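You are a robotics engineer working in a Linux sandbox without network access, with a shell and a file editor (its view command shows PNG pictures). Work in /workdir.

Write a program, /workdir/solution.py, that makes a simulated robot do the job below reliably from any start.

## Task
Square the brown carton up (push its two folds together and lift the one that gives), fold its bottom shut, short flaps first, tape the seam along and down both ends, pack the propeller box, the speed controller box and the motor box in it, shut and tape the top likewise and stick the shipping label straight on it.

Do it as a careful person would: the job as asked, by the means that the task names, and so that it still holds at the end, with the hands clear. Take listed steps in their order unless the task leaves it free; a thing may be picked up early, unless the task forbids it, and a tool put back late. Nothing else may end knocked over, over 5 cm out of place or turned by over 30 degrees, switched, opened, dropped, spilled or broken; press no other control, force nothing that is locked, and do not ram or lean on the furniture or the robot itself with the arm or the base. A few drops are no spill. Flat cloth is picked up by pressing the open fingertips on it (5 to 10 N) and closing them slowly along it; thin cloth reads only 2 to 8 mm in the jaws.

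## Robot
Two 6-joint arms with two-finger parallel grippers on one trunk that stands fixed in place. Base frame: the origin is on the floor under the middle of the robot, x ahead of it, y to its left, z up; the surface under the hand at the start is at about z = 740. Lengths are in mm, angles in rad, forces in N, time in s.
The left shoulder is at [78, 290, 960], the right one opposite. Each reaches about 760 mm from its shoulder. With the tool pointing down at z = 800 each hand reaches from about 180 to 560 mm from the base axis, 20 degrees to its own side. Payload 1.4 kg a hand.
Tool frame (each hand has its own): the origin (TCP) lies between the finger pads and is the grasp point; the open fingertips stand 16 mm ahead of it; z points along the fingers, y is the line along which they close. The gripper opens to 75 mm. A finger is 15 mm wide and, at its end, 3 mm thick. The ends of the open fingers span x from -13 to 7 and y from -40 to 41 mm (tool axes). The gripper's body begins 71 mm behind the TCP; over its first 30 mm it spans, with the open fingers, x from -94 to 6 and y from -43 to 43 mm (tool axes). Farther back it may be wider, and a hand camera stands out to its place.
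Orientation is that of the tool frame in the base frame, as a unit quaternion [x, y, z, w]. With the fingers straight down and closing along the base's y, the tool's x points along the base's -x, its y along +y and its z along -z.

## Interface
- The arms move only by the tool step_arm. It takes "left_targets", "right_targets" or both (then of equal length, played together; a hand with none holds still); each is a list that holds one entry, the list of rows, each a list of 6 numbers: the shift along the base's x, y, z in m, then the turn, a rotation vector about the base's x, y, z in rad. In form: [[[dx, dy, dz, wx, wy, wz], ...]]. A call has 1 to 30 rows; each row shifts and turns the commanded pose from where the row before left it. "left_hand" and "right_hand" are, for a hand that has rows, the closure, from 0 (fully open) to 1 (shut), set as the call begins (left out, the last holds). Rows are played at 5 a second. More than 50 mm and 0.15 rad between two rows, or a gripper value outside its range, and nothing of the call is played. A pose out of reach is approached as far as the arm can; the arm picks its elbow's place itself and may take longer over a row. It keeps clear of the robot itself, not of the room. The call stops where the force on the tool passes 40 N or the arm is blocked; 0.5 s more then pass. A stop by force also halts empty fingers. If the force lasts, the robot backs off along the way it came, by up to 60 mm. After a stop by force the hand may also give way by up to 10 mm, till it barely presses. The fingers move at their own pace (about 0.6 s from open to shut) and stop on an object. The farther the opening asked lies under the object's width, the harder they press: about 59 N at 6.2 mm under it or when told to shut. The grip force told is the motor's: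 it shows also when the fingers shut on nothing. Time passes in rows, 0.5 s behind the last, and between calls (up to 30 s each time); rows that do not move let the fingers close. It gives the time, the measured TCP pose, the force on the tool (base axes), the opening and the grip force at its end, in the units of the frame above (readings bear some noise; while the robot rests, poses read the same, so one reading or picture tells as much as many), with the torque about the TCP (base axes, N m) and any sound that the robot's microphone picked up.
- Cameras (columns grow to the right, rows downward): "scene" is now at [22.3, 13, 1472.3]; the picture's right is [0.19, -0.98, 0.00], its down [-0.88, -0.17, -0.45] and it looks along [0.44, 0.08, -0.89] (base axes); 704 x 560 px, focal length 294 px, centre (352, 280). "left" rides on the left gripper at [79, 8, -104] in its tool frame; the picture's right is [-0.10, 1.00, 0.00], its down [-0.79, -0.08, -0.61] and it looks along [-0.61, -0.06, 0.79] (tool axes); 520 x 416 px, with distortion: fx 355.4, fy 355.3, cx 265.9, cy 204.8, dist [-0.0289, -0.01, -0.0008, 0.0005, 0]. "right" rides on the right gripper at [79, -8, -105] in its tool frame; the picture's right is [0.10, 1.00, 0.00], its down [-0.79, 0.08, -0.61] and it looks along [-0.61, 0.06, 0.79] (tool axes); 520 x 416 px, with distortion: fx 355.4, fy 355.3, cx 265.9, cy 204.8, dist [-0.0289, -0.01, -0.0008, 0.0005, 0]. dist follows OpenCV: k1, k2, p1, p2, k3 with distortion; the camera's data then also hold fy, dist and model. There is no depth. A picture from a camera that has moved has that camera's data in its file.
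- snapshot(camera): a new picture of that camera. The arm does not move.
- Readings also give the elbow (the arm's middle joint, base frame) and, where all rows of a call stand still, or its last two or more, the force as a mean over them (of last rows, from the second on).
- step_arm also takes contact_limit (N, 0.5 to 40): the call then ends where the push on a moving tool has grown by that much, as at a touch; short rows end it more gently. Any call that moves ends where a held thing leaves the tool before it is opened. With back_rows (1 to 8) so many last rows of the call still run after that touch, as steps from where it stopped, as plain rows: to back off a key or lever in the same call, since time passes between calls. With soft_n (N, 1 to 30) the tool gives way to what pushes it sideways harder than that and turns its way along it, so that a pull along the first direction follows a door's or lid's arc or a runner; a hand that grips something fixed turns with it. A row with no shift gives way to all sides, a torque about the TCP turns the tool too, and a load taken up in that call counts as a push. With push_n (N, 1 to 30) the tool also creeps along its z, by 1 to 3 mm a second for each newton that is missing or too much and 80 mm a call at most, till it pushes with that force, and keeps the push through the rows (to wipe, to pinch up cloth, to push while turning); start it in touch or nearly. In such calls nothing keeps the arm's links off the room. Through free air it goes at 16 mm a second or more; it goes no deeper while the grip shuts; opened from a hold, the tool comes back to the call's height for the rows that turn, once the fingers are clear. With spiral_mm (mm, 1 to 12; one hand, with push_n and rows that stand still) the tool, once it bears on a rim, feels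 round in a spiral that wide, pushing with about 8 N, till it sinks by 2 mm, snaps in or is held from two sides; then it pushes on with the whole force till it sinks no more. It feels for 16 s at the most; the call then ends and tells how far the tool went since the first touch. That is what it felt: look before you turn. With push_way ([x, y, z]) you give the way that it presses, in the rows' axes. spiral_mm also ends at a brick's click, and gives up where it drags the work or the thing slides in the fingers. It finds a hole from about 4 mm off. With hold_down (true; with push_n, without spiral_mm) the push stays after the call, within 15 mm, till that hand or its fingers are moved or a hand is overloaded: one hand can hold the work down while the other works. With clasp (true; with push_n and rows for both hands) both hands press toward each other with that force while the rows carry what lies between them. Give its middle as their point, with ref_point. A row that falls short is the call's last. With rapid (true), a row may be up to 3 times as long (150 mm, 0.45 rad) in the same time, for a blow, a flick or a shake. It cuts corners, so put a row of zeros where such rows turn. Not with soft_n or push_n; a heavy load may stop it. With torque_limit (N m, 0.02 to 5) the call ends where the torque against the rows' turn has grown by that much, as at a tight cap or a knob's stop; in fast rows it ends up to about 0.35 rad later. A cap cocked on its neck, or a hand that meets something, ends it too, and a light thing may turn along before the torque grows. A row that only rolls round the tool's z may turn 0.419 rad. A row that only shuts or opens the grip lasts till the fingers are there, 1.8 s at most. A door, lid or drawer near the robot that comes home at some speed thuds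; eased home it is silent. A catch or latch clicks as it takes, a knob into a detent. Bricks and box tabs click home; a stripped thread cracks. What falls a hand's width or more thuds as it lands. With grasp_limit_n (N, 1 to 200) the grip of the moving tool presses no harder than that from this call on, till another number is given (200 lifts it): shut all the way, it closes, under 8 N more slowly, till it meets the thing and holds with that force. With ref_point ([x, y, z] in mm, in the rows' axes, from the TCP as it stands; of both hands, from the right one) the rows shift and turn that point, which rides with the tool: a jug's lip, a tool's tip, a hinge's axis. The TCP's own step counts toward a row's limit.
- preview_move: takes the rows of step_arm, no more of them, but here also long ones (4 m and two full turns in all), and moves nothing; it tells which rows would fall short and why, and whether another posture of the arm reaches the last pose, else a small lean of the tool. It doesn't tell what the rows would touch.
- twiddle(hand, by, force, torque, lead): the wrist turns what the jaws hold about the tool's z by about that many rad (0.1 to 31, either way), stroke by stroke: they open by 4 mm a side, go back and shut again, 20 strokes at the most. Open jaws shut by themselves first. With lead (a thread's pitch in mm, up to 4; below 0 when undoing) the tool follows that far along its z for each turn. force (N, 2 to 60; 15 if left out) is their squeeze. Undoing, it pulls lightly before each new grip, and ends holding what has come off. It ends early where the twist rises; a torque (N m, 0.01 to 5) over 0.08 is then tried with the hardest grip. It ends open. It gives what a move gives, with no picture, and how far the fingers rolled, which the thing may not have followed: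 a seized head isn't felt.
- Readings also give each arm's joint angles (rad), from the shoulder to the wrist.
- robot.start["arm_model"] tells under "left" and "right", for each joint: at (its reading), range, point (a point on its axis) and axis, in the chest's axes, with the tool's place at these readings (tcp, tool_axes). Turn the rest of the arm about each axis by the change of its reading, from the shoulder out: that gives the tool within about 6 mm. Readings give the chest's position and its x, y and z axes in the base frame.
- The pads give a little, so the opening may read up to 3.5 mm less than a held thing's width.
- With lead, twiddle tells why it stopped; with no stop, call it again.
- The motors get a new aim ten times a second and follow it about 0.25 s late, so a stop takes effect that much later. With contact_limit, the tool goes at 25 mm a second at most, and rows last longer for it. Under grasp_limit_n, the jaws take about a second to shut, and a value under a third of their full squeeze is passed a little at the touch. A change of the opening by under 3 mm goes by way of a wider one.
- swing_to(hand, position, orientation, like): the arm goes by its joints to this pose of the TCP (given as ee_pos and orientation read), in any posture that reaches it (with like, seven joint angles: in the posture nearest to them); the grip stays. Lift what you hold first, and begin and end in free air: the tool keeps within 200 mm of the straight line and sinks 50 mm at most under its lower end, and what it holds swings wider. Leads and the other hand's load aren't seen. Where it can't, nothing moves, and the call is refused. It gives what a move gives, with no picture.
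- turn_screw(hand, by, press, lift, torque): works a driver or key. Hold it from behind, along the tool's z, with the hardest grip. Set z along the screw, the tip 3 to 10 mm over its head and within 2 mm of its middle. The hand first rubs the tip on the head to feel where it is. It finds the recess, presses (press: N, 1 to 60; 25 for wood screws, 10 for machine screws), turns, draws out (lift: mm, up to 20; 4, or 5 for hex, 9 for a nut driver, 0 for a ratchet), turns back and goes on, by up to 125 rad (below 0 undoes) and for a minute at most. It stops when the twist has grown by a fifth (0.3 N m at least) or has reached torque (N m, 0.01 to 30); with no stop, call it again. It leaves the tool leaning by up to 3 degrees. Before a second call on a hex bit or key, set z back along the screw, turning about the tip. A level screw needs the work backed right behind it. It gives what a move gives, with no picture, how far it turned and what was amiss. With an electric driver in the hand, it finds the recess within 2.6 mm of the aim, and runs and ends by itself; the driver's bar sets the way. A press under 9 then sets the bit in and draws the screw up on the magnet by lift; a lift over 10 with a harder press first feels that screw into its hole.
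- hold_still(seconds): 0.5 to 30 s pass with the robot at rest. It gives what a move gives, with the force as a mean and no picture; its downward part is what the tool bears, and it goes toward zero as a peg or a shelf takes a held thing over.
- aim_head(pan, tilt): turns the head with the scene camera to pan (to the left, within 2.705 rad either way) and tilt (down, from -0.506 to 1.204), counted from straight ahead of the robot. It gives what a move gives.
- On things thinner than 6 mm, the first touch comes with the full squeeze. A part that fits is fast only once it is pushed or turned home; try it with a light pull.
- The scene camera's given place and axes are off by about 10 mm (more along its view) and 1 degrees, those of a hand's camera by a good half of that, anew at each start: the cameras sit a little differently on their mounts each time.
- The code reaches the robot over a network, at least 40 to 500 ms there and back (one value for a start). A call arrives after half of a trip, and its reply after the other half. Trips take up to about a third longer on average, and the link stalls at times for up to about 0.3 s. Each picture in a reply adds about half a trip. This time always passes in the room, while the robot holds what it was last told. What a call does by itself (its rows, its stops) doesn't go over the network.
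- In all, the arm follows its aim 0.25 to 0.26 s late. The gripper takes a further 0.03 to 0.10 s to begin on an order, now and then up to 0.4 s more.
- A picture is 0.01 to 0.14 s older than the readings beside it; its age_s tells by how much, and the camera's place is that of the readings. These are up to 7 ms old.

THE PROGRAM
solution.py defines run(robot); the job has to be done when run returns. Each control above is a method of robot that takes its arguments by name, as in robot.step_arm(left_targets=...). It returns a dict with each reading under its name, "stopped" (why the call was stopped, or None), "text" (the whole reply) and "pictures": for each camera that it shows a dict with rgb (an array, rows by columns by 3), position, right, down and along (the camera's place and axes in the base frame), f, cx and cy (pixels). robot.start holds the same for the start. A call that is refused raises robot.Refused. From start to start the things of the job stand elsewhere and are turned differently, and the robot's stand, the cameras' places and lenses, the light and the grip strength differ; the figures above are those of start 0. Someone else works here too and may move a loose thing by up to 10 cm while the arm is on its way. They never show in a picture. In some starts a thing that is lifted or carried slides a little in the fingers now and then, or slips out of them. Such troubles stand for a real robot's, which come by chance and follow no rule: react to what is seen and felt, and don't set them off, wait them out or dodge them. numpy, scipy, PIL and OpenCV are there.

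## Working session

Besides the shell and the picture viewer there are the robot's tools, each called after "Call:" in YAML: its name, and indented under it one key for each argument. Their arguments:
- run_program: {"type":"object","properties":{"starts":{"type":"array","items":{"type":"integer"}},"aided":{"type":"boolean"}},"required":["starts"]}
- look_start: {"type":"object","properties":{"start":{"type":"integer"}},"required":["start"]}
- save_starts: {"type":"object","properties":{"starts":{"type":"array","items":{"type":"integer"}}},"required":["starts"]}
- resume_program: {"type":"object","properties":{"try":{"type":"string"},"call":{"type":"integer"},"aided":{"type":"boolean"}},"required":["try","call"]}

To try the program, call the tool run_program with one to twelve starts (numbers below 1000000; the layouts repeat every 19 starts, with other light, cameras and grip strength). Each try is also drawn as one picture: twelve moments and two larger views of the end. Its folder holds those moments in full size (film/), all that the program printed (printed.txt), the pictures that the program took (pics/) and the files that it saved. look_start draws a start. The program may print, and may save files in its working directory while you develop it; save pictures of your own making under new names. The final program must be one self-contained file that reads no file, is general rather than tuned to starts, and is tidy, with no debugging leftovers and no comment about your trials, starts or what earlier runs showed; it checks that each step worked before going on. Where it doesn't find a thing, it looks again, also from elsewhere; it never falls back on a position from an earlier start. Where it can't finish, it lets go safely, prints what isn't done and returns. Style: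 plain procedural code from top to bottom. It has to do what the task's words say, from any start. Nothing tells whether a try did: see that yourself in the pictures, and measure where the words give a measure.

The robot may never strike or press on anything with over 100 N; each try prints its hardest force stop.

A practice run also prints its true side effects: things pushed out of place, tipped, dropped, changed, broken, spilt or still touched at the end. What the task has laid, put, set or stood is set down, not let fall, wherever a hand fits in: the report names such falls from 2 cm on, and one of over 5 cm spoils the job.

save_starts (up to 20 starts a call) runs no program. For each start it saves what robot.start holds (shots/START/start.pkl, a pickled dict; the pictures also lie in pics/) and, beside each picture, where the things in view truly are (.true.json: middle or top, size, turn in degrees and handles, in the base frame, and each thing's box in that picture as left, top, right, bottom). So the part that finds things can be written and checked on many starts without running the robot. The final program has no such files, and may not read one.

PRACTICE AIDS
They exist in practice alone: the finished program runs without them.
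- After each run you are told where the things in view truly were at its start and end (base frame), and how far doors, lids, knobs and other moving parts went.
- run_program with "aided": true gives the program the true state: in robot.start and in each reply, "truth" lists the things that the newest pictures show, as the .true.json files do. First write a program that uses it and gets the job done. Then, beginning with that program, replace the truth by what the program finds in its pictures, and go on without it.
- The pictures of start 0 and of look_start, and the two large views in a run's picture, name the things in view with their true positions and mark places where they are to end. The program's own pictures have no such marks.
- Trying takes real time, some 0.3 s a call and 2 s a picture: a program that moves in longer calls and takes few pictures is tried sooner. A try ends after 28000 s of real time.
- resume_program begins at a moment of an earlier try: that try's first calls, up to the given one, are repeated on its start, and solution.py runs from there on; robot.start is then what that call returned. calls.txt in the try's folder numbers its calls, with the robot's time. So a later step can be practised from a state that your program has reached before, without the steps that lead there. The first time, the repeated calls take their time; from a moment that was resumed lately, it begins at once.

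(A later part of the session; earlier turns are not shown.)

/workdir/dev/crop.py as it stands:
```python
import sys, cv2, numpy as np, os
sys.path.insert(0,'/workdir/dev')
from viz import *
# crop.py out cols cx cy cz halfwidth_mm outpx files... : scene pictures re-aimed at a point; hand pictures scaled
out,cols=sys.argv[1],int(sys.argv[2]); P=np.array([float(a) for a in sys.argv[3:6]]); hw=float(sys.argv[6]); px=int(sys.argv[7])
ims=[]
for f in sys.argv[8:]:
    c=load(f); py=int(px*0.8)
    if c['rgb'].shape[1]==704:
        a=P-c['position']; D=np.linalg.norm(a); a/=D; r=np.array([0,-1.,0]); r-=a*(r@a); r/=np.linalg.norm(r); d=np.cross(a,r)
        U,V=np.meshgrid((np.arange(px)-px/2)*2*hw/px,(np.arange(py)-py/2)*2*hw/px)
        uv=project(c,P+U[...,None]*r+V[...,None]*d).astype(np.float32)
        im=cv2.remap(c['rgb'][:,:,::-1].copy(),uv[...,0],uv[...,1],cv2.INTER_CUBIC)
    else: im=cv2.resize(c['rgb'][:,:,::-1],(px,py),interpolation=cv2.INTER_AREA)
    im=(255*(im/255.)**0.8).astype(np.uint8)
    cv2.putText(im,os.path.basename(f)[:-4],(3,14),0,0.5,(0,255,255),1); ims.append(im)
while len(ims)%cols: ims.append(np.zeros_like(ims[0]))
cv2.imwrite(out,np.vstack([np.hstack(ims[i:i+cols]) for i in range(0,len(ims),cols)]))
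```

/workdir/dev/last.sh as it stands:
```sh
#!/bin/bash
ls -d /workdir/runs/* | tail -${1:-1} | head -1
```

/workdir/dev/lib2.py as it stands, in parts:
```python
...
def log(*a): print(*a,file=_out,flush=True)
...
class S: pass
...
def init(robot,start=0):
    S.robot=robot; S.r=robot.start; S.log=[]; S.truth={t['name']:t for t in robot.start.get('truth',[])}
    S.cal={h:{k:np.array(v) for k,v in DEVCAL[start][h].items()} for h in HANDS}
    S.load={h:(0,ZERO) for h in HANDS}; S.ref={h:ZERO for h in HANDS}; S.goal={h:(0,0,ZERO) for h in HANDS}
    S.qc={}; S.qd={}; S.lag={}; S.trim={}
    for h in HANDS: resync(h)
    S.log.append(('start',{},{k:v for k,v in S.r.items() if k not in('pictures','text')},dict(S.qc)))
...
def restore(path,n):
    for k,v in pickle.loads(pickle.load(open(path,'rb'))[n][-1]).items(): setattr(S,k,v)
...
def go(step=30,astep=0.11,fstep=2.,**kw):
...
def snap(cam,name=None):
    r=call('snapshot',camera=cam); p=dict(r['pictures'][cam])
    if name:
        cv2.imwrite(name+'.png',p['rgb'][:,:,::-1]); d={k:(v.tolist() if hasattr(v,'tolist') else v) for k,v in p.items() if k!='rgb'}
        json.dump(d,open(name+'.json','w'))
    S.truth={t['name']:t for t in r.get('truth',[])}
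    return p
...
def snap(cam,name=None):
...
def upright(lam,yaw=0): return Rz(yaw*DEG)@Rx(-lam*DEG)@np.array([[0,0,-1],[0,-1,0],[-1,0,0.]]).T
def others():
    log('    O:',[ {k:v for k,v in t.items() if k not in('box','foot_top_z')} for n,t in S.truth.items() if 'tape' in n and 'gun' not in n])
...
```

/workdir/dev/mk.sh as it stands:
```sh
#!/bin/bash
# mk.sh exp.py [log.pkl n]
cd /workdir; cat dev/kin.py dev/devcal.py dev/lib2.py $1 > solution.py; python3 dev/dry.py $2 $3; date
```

Call:
run_program:
  starts: [0]
  aided: true

```text
start 0: the program ran to its end; ended at 86 s after 45 calls; force stops 0; side effects: spares carton left is still touched; sc gun is still touched; picture: runs/015_start0/film.png
truly, at the start (base frame, mm): brown carton middle [365.0, -80.0, 742.0], turned -90.0 degrees; propeller box middle [365.0, 155.0, 754.0], turned -93.0 degrees; brown carton inside top [323.0, -80.0, 813.0], turned -90.0 degrees; speed controller box middle [222.0, 278.0, 753.0], turned 2.0 degrees; motor box middle [237.0, 108.0, 761.0], turned -65.0 degrees; shipping label middle [468.0, 150.0, 815.0], turned -90.0 degrees; brown carton left bottom flap middle [285.0, -45.0, 748.0], turned to 0.0 degrees (shut 90.0, open 0.0); brown carton left wall middle [365.0, -45.0, 748.0], turned to 2.0 degrees (shut 90.0, open 0.0); brown carton front bottom flap middle [281.0, -80.0, 742.0], turned to 0.0 degrees (shut 90.0, open 0.0); brown carton left top flap middle [445.0, -45.0, 748.0], turned to 0.0 degrees (shut 90.0, open 0.0); brown carton front top flap middle [449.0, -80.0, 742.0], turned to 0.0 degrees (shut 90.0, open 0.0); brown carton back bottom flap middle [281.0, -220.0, 751.0], turned to 0.0 degrees (shut 90.0, open 0.0); brown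 carton back wall middle [365.0, -220.0, 751.0], turned to 178.0 degrees (shut 90.0, open 0.0); brown carton back top flap middle [449.0, -220.0, 751.0], turned to 0.0 degrees (shut 90.0, open 0.0); label feeder middle [501.0, 150.0, 777.0], turned -90.0 degrees; carton leaflet middle [699.0, -150.0, 873.0], turned -90.0 degrees
truly, at the end (base frame, mm): brown carton middle [366.0, -81.0, 742.0], turned -90.0 degrees; propeller box middle [365.0, 155.0, 754.0], turned -93.0 degrees; brown carton inside top [324.0, -80.0, 813.0], turned -90.0 degrees; speed controller box middle [222.0, 278.0, 753.0], turned 2.0 degrees; motor box middle [237.0, 108.0, 761.0], turned -65.0 degrees; brown carton left wall middle [366.0, -45.0, 748.0], turned to 2.0 degrees (shut 90.0, open 0.0); brown carton left top flap middle [446.0, -46.0, 748.0], turned to 0.0 degrees (shut 90.0, open 0.0); red tape gun middle [390.0, -284.0, 866.0], turned 92.0 degrees; brown carton front top flap middle [449.0, -81.0, 742.0], turned to 0.1 degrees (shut 90.0, open 0.0); brown carton left bottom flap middle [286.0, -45.0, 748.0], turned to 0.0 degrees (shut 90.0, open 0.0); brown carton front bottom flap middle [282.0, -80.0, 742.0], turned to 0.0 degrees (shut 90.0, open 0.0); brown carton back wall middle [365.0, -220.0, 750.0], turned to 178.0 degrees (shut 90.0, open 0.0); brown carton back top flap middle [449.0, -221.0, 750.0], turned to 0.0 degrees (shut 90.0, open 0.0); brown carton back bottom flap middle [282.0, -220.0, 751.0], turned to 0.0 degrees (shut 90.0, open 0.0); label feeder middle [501.0, 150.0, 777.0], turned -90.0 degrees; carton leaflet middle [699.0, -150.0, 873.0], turned -90.0 degrees
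truly, parts that move: brown carton left bottom flap turns from 90 (shut) to 0 (open) degrees: 0 at the start, 0 to 0 on the way, 0 at the end; brown carton left wall turns from 90 (shut) to 0 (open) degrees: 2 at the start, 2 to 2 on the way, 2 at the end; brown carton front bottom flap turns from 90 (shut) to 0 (open) degrees: 0 at the start, 0 to 0 on the way, 0 at the end; brown carton left top flap turns from 90 (shut) to 0 (open) degrees: 0 at the start, 0 to 0 on the way, 0 at the end; brown carton front top flap turns from 90 (shut) to 0 (open) degrees: 0 at the start, 0 to 0.1 on the way, 0.1 at the end; brown carton back bottom flap turns from 90 (shut) to 0 (open) degrees: 0 at the start, 0 to 0 on the way, 0 at the end; brown carton back wall turns from 90 (shut) to 0 (open) degrees: 178 at the start, 178 to 178 on the way, 178 at the end; brown carton back top flap turns from 90 (shut) to 0 (open) degrees: 0 at the start, 0 to 0 on the way, 0 at the end
```

```bash
cd /workdir; d=$(dev/last.sh); echo $d; cut -c1-300 $d/out.txt; python3 dev/crop.py /tmp/a.png 4 400 -250 800 200 420 $d/grasp1.png $d/{a1,b190,c2}.png $d/l{a0,a1,b280,b220,b190,c0,c1,c2}.png
```

```text
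/workdir/runs/015_start0
  2     5  r [ 340. -466.  860.] e [-0.2 -2.9 -0.4] [-1.  -0.2 -0.1] push [-0.2  0.7  0.2] w53 
  3     8  r [ 340. -466.  785.] e [-2.  -2.7 -0.6] [-0.7  0.2  0.3] push [0.2 0.8 0.7] w53 
  4    10 grip r [ 340. -466.  785.] e [-2.1 -2.7 -1.2] [-0.6  0.2  0.7] push [0.2 0.9 1. ] w22 
  5    14  r [ 290. -640.  783.] e [-5.9 -0.9  2. ] [-0.1  0.9  0.5] push [ 1.1  0.6 -0.1] w22 
  6    16 grip r [ 290. -640.  783.] e [-7.6 -1.3  2.7] [-0.1  0.9  0.3] push [1.7 0.8 0.2] w53 
  7    19  r [ 290. -640.  880.] e [-4.5 -1.8 -0.1] [-0.1  0.9  0.5] push [1.  0.6 0.4] w53 
  9    26  r [ 294. -629.  879.] e [-0.   2.6  1.3] [ 0.6 -0.1  0.2] push [ 0.1 -0.5 -0.5] w45 
 10    29  r [ 294. -629.  771.] e [ 0.8 -1.3  0.2] [-0.  -0.3 -0.7] push [ 0.1  0.3 -0.5] w45 
 12    32 grip r [ 294. -629.  771.] e [ 0.4 -0.7 -0.2] [-0.1 -0.4 -0.2] push [ 0.1  0.3 -0.4] w22 
gun in hand [178.   32.1  34.1] [-0.3 -0.2 -0.2]
 14    36  r [ 454. -537.  878.] e [ 1.5 -0.6 -2.6] [ 0.8  0.4 -0.6] push [-0.5 -0.1  0.3] w22 
 15    42  r [ 400. -310.  830.] e [-5.4 -2.7 -2.7] [-0.3  0.8 -0.4] push [ 3.5 -0.  -2.8] w22 
 16    46  l [390. -40. 790.] e [-1.6  1.4 -1.9] [ 0.6  0.3 -0.2] push [ 0.3 -0.1  0.3] w0 
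 17    48  l [390. -40. 750.] e [-0.7 -0.6  6.7] [-0.1 -0.1 -0.6] push [ 1.7 -1.9 -4. ] w0 
 18    50  l [390. -40. 748.] e [-1.7  1.   5.7] [ 0.1 -0.1 -0.6] push [  1.6  -1.8 -15.9] w0 
    gun true-est [-0.9 -1.6  2.9]
    O: []
    gun true-est [-0.9 -1.6  1.9]
    T: brown carton [365.0, -80.0, 742.0] y-90.0 t0
 21    55  r [ 400. -310.  763.] e [-3.2 -3.7 -2.4] [-0.5  0.7 -0.5] push [ 1.5  0.3 -1.1] w22 
 22    57  r [ 400. -310.  764.] e [-0.5 -3.  -0.6] [-0.3  0.  -0.5] push [-1.2  0.4 -4.7] w22 
    gun true-est [-1.4 -1.3 -1. ]
    O: []
    gun true-est [-1.4 -1.3 -1. ]
    T: brown carton [365.0, -80.0, 742.0] y-90.0 t0
 25    61  r [ 400. -280.  764.] e [-0.8 -4.2 -1.4] [-0.2  0.4 -0.9] push [-4.2  0.8 -1.4] w22 
    gun true-est [-1.8 -2.  -0.2]
    O: []
    gun true-est [-1.8 -2.  -0.2]
    T: brown carton [365.0, -80.0, 742.0] y-90.0 t0
 28    65  r [ 400. -250.  764.] e [ 0.4 -4.6 -0.6] [-0.1  0.1 -1.2] push [-5.   0.7 -0.9] w22 
    gun true-est [-2.2 -2.2 -0.9]
    O: []
    gun true-est [-2.2 -2.2 -0.9]
    T: brown carton [365.0, -80.0, 742.0] y-90.0 t0
 31    69  r [ 400. -220.  764.] e [ 0.5 -5.7 -1.2] [-0.2  0.2 -1.1] push [-6.4  0.8  0.5] w22 
    gun true-est [-1.4 -1.5 -0.4]
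    O: []
    gun true-est [-1.4 -1.5 -0.4]
    T: brown carton [365.0, -80.0, 742.0] y-90.0 t0
 34    73  r [ 400. -190.  764.] e [ 0.2 -4.9 -1.4] [-0.2  0.  -1. ] push [-3.1  0.4 -3.2] w22 
    gun true-est [-0.9 -1.3 -0.2]
    O: []
    gun true-est [-0.9 -1.3 -0.2]
    T: brown carton [365.0, -80.0, 742.0] y-90.0 t0
 37    77  r [ 400. -190.  790.] e [-2.5 -1.9 -1.8] [ 0.4  0.3 -0.9] push [-0.3  0.1  0.6] w22 
    gun true-est [-0.8  0.3  1.5]
    O: []
    gun true-est [-0.8  0.3  1.5]
    T: brown carton [366.0, -80.0, 742.0] y-90.0 t0
 40    81  r [ 400. -170.  810.] e [-8.1  0.7 -9.8] [0.1 2.  0.2] push [-0.6 -0.5  1.3] w22 
    gun true-est [-0.3  3.3 -3.3]
    O: []
    gun true-est [-0.3  3.3 -3.3]
    T: brown carton [366.0, -80.0, 742.0] y-90.0 t0
 43    85  r [ 400. -150.  830.] e [-11.1   3.4 -13.2] [ 0.9  3.7 -0.2] push [-1.  -1.4  1.5] w22 
    gun true-est [-1.8  5.1 -2.2]
    O: []
    gun true-est [-1.8  5.1 -2.2]
    T: brown carton [366.0, -80.0, 742.0] y-90.0 t0
```

View /tmp/a.png

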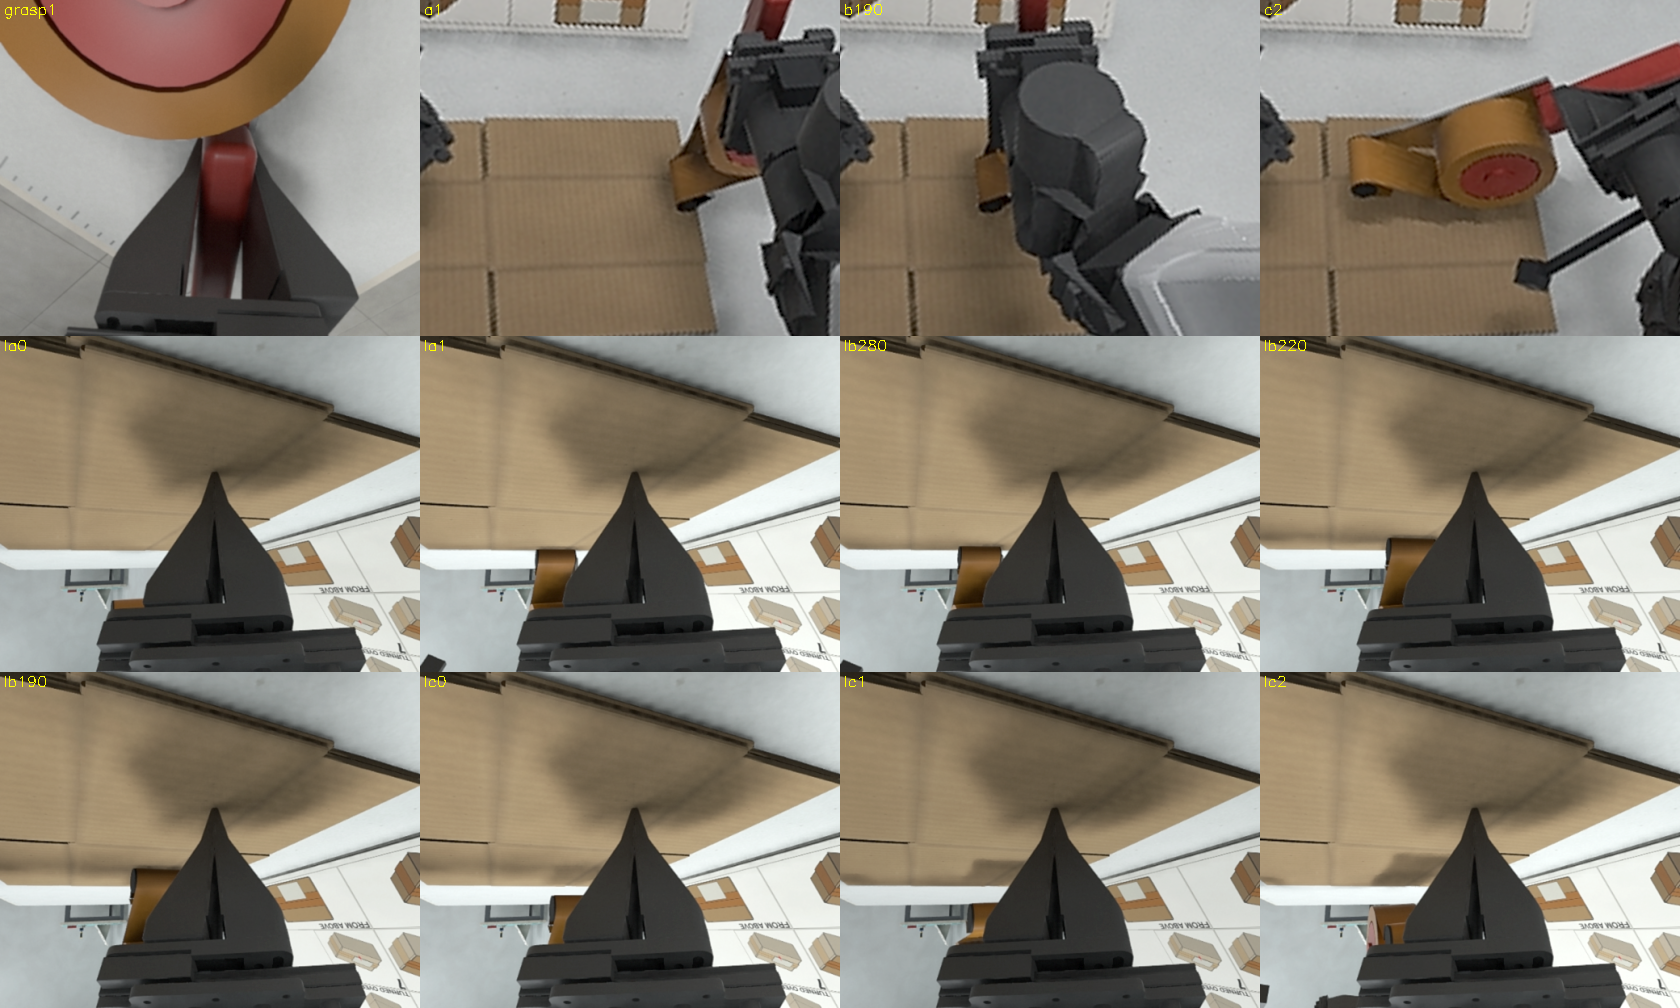

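```bash
cd /workdir; cat > dev/e9.py <<'E'
def look(n):
    snap('scene',n); others()
def run(robot):
    init(robot); restore('/workdir/runs/015_start0/log.pkl',18)
    def R(l): return upright(l)@S.Rg
    for k,(l,F,z) in enumerate(((10,16,764),(-20,12,764),(-38,10,764),(45,10,764))):
        go(right=([400,-300,800],R(l)),step=20)
        go(right=([400,-300,z],),step=8); go(right=([400,-300,z],None,[0,0,-F]),still=8)
        go(right=([400,-240,z],None,[0,0,-F]),step=6,still=3)
        go(right=([400,-240,z],))
        go(right=([400,-200,800],),step=8,still=3); look('a%d'%k)
        if k==1: log(S.r['text'])
E
dev/mk.sh dev/e9.py /workdir/runs/015_start0/log.pkl 18
```

```text
   !! unreachable right -0.0 [-34.9  20.  167.  -88.1  49.8  30.9] |  18    46  r [ 400. -240.  764.] e [ -8.9 -17.8 -27.4] [-5.8
   !! unreachable right -0.01 [-34.9  19.9 167.  -88.8  49.5  30.9] |  19    48  r [ 400. -240.  764.] e [-3.1  8.9  9.4] [1.8 0. 
time 70.20000000000002
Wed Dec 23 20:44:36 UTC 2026
```

Call:
resume_program:
  try: "015_start0"
  call: 18
  aided: true

```text
start 0: the program ran to its end; ended at 120 s after 28 calls; force stops 0; side effects: sc gun is still touched; picture: runs/016_start0/film.png
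truly, at the start (base frame, mm): brown carton middle [365.0, -80.0, 742.0], turned -90.0 degrees; propeller box middle [365.0, 155.0, 754.0], turned -93.0 degrees; brown carton inside top [323.0, -80.0, 813.0], turned -90.0 degrees; speed controller box middle [222.0, 278.0, 753.0], turned 2.0 degrees; motor box middle [237.0, 108.0, 761.0], turned -65.0 degrees; shipping label middle [468.0, 150.0, 815.0], turned -90.0 degrees; brown carton left bottom flap middle [285.0, -45.0, 748.0], turned to 0.0 degrees (shut 90.0, open 0.0); brown carton left wall middle [365.0, -45.0, 748.0], turned to 2.0 degrees (shut 90.0, open 0.0); brown carton front bottom flap middle [281.0, -80.0, 742.0], turned to 0.0 degrees (shut 90.0, open 0.0); brown carton left top flap middle [445.0, -45.0, 748.0], turned to 0.0 degrees (shut 90.0, open 0.0); brown carton front top flap middle [449.0, -80.0, 742.0], turned to 0.0 degrees (shut 90.0, open 0.0); brown carton back bottom flap middle [281.0, -220.0, 751.0], turned to 0.0 degrees (shut 90.0, open 0.0); brown carton back wall middle [365.0, -220.0, 751.0], turned to 178.0 degrees (shut 90.0, open 0.0); brown carton back top flap middle [449.0, -220.0, 751.0], turned to 0.0 degrees (shut 90.0, open 0.0); label feeder middle [501.0, 150.0, 777.0], turned -90.0 degrees; carton leaflet middle [699.0, -150.0, 873.0], turned -90.0 degrees
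truly, at the end (base frame, mm): brown carton middle [367.0, -80.0, 742.0], turned -91.0 degrees; propeller box middle [365.0, 155.0, 754.0], turned -93.0 degrees; brown carton inside top [324.0, -79.0, 813.0], turned -91.0 degrees; speed controller box middle [222.0, 278.0, 753.0], turned 2.0 degrees; motor box middle [237.0, 108.0, 761.0], turned -65.0 degrees; shipping label middle [468.0, 150.0, 815.0], turned -90.0 degrees; brown carton left wall middle [367.0, -45.0, 748.0], turned to 2.0 degrees (shut 90.0, open 0.0); brown carton left top flap middle [447.0, -46.0, 748.0], turned to 0.0 degrees (shut 90.0, open 0.0); red tape gun middle [395.0, -161.0, 909.0], turned -93.0 degrees; brown carton front top flap middle [450.0, -81.0, 742.0], turned to 0.1 degrees (shut 90.0, open 0.0); brown carton left bottom flap middle [287.0, -44.0, 748.0], turned to 0.0 degrees (shut 90.0, open 0.0); brown carton front bottom flap middle [283.0, -79.0, 742.0], turned to 0.0 degrees (shut 90.0, open 0.0); brown carton back wall middle [365.0, -220.0, 751.0], turned to 178.0 degrees (shut 90.0, open 0.0); brown carton back top flap middle [449.0, -221.0, 751.0], turned to 0.0 degrees (shut 90.0, open 0.0); label feeder middle [501.0, 150.0, 777.0], turned -90.0 degrees; brown carton back bottom flap middle [281.0, -219.0, 751.0], turned to 0.0 degrees (shut 90.0, open 0.0)
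truly, parts that move: brown carton left bottom flap turns from 90 (shut) to 0 (open) degrees: 0 at the start, 0 to 0 on the way, 0 at the end; brown carton left wall turns from 90 (shut) to 0 (open) degrees: 2 at the start, 2 to 2 on the way, 2 at the end; brown carton front bottom flap turns from 90 (shut) to 0 (open) degrees: 0 at the start, 0 to 0 on the way, 0 at the end; brown carton left top flap turns from 90 (shut) to 0 (open) degrees: 0 at the start, 0 to 0 on the way, 0 at the end; brown carton front top flap turns from 90 (shut) to 0 (open) degrees: 0 at the start, 0 to 0.1 on the way, 0.1 at the end; brown carton back bottom flap turns from 90 (shut) to 0 (open) degrees: 0 at the start, 0 to 0 on the way, 0 at the end; brown carton back wall turns from 90 (shut) to 0 (open) degrees: 178 at the start, 178 to 178 on the way, 178 at the end; brown carton back top flap turns from 90 (shut) to 0 (open) degrees: 0 at the start, 0 to 0 on the way, 0 at the end
```

```bash
cd /workdir; d=$(dev/last.sh); echo $d; cut -c1-200 $d/out.txt; python3 dev/crop.py /tmp/a.png 4 400 -250 800 170 420 $d/a?.png
```

```text
/workdir/runs/016_start0
  1    52  r [ 400. -300.  800.] e [-10.4   0.4 -12.2] [ 0.3  2.2 -0.3] push [-4.3  0.3  5.7] w22 
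  2    54  r [ 400. -300.  764.] e [-2.7  0.2 -3. ] [ 0.5  0.6 -0.6] push [-3.1  0.3  3.6] w22 
  3    57  r [ 400. -300.  764.] e [8.4 1.5 7.4] [ 0.8 -1.8 -0.6] push [ -3.6   0.4 -12.7] w22 stopped in row 9 (right hand): the arm was blocked; the commanded pose is now the measured
  4    61  r [ 400. -240.  764.] e [ 10.5 -12.3   5.2] [-1.  -1.3 -3. ] push [-7.3  1.8 -9.5] w22 stopped in row 13 (right hand): the arm was blocked; the commanded pose is now the measure
  5    62  r [ 400. -240.  764.] e [-2.4  5.8 -3.5] [1.  0.5 0.2] push [-0.6 -0.7  1.2] w22 
  6    66  r [ 400. -200.  800.] e [-13.4   1.1 -12.1] [0.3 2.6 0.2] push [ 0.  -0.6  2.8] w22 
    O: []
  8    68  r [ 400. -300.  800.] e [-13.8   2.3 -15.8] [0.5 2.7 0.2] push [ 3.1  1.4 -0.4] w22 
  9    71  r [ 400. -300.  764.] e [-3.4  9.   1. ] [1.7 0.  1.7] push [ 4.6  1.6 -5. ] w22 
 10    74  r [ 400. -300.  764.] e [-1.5  3.1 -2.6] [1.4 0.4 0.2] push [  3.1   1.8 -16. ] w22 
 11    78  r [ 400. -240.  764.] e [  7.4 -11.2   1.1] [-1.1 -1.6 -1.3] push [  7.9   4.9 -20.9] w22 
 12    80  r [ 400. -240.  764.] e [-1.2  0.3 -0.1] [ 0.1 -0.3  0.5] push [ 6.   3.1 -6.1] w22 
 13    83  r [ 400. -200.  800.] e [-12.2   1.2 -12.4] [0.1 1.9 0.5] push [ 4.   2.1 -3.4] w22 
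    O: []
time: 83.3
left_ee_pos: [388.6, -33.0, 770.8]
left_orientation: [0.484, 0.822, -0.159, 0.256]
left_ft_force: [-0.2, 1.2, 0.6]
left_mean force: [-0.1, 0.77, 0.85]
left_moment: [0.02, 0.02, 0.04]
left_width: 0.0
left_gripper_force: 40.4
left_joint angles: [0.749, 0.679, 0.0, 1.88, -0.003, 1.379, -0.258]
left_elbow: [196.1, 174.1, 1164.9]
right_ee_pos: [389.8, -293.7, 958.0]
right_orientation: [0.105, 0.752, 0.13, 0.638]
right_ft_force: [0.2, -1.7, -10.1]
right_mean force: [0.3, -1.79, -8.99]
right_moment: [-0.1, -0.14, 0.03]
right_width: 21.9
right_gripper_force: 59.3
right_joint angles: [-0.106, -0.435, 0.0, 2.95, -0.787, 1.401, 0.314]
right_elbow: [-31.1, -290.1, 1199.0]
right joints allow a turn about the tool's z of: [1.571, -2.269]
chest position: [0.1, -0.0, 959.9]
chest axes: [[1.0, 0.0, -0.0001], [0.0, 1.0, 0.0], [0.0001, 0.0, 1.0]]
head pan, tilt: [-0.499, 1.101]
stops so far: 2
 15    86  r [ 400. -300.  800.] e [ -8.2   0.7 -11.9] [0.1 1.7 0.6] push [3.  1.2 1.3] w22 
 16    88  r [ 400. -300.  764.] e [-9.9 10.  -2. ] [2.  0.9 1.8] push [ 3.6  1.5 -1.7] w22 
 17    92  r [ 400. -300.  764.] e [-9.4  7.5 -5.3] [2.1 1.6 0.8] push [  2.9   1.8 -11.1] w22 
   !! unreachable right -0.0 [-34.9  20.  167.  -88.1  49.8  30.9]
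 18    95  r [ 400. -240.  764.] e [-6.1  0.  -3.4] [0.4 0.5 0.6] push [  6.4   5.3 -14.8] w22 
   !! unreachable right -0.01 [-34.9  19.9 167.  -88.8  49.5  30.9]
 19    98  r [ 400. -240.  764.] e [-12.   10.   -2.1] [2.9 2.2 0.9] push [ 3.4  3.6 -5.3] w22 
 20   101  r [ 400. -200.  800.] e [-8.9  0.9 -9.9] [-0.1  1.4  0.9] push [ 4.   3.1 -2.2] w22 
    O: []
 22   106  r [ 400. -300.  800.] e [-10.9   0.9 -13.5] [-0.5  2.9  0.1] push [ 5.  -2.3  0.8] w22 
 23   108  r [ 400. -300.  764.] e [-8.8 -8.3  1.3] [-2.   1.1 -1.6] push [ 6.1 -2.7 -3.1] w22 
 24   111  r [ 400. -300.  764.] e [-7.1 -5.8 -1.2] [-1.9  1.3 -0.8] push [  4.5  -2.6 -12.6] w22 
 25   115  r [ 400. -240.  764.] e [-21.3 -31.    0.7] [-6.8  3.8 -3.2] push [ 3.5  0.8 -8.5] w22 
 26   117  r [ 400. -240.  764.] e [-15.8 -21.6   1.3] [-4.8  2.4 -3.1] push [5.7 0.1 0.2] w22 
 27   119  r [ 400. -200.  800.] e [ -9.8 -18.4 -22.9] [ 0.9  1.  -3. ] push [-7.4  5.2  9.1] w22 
    O: []
```

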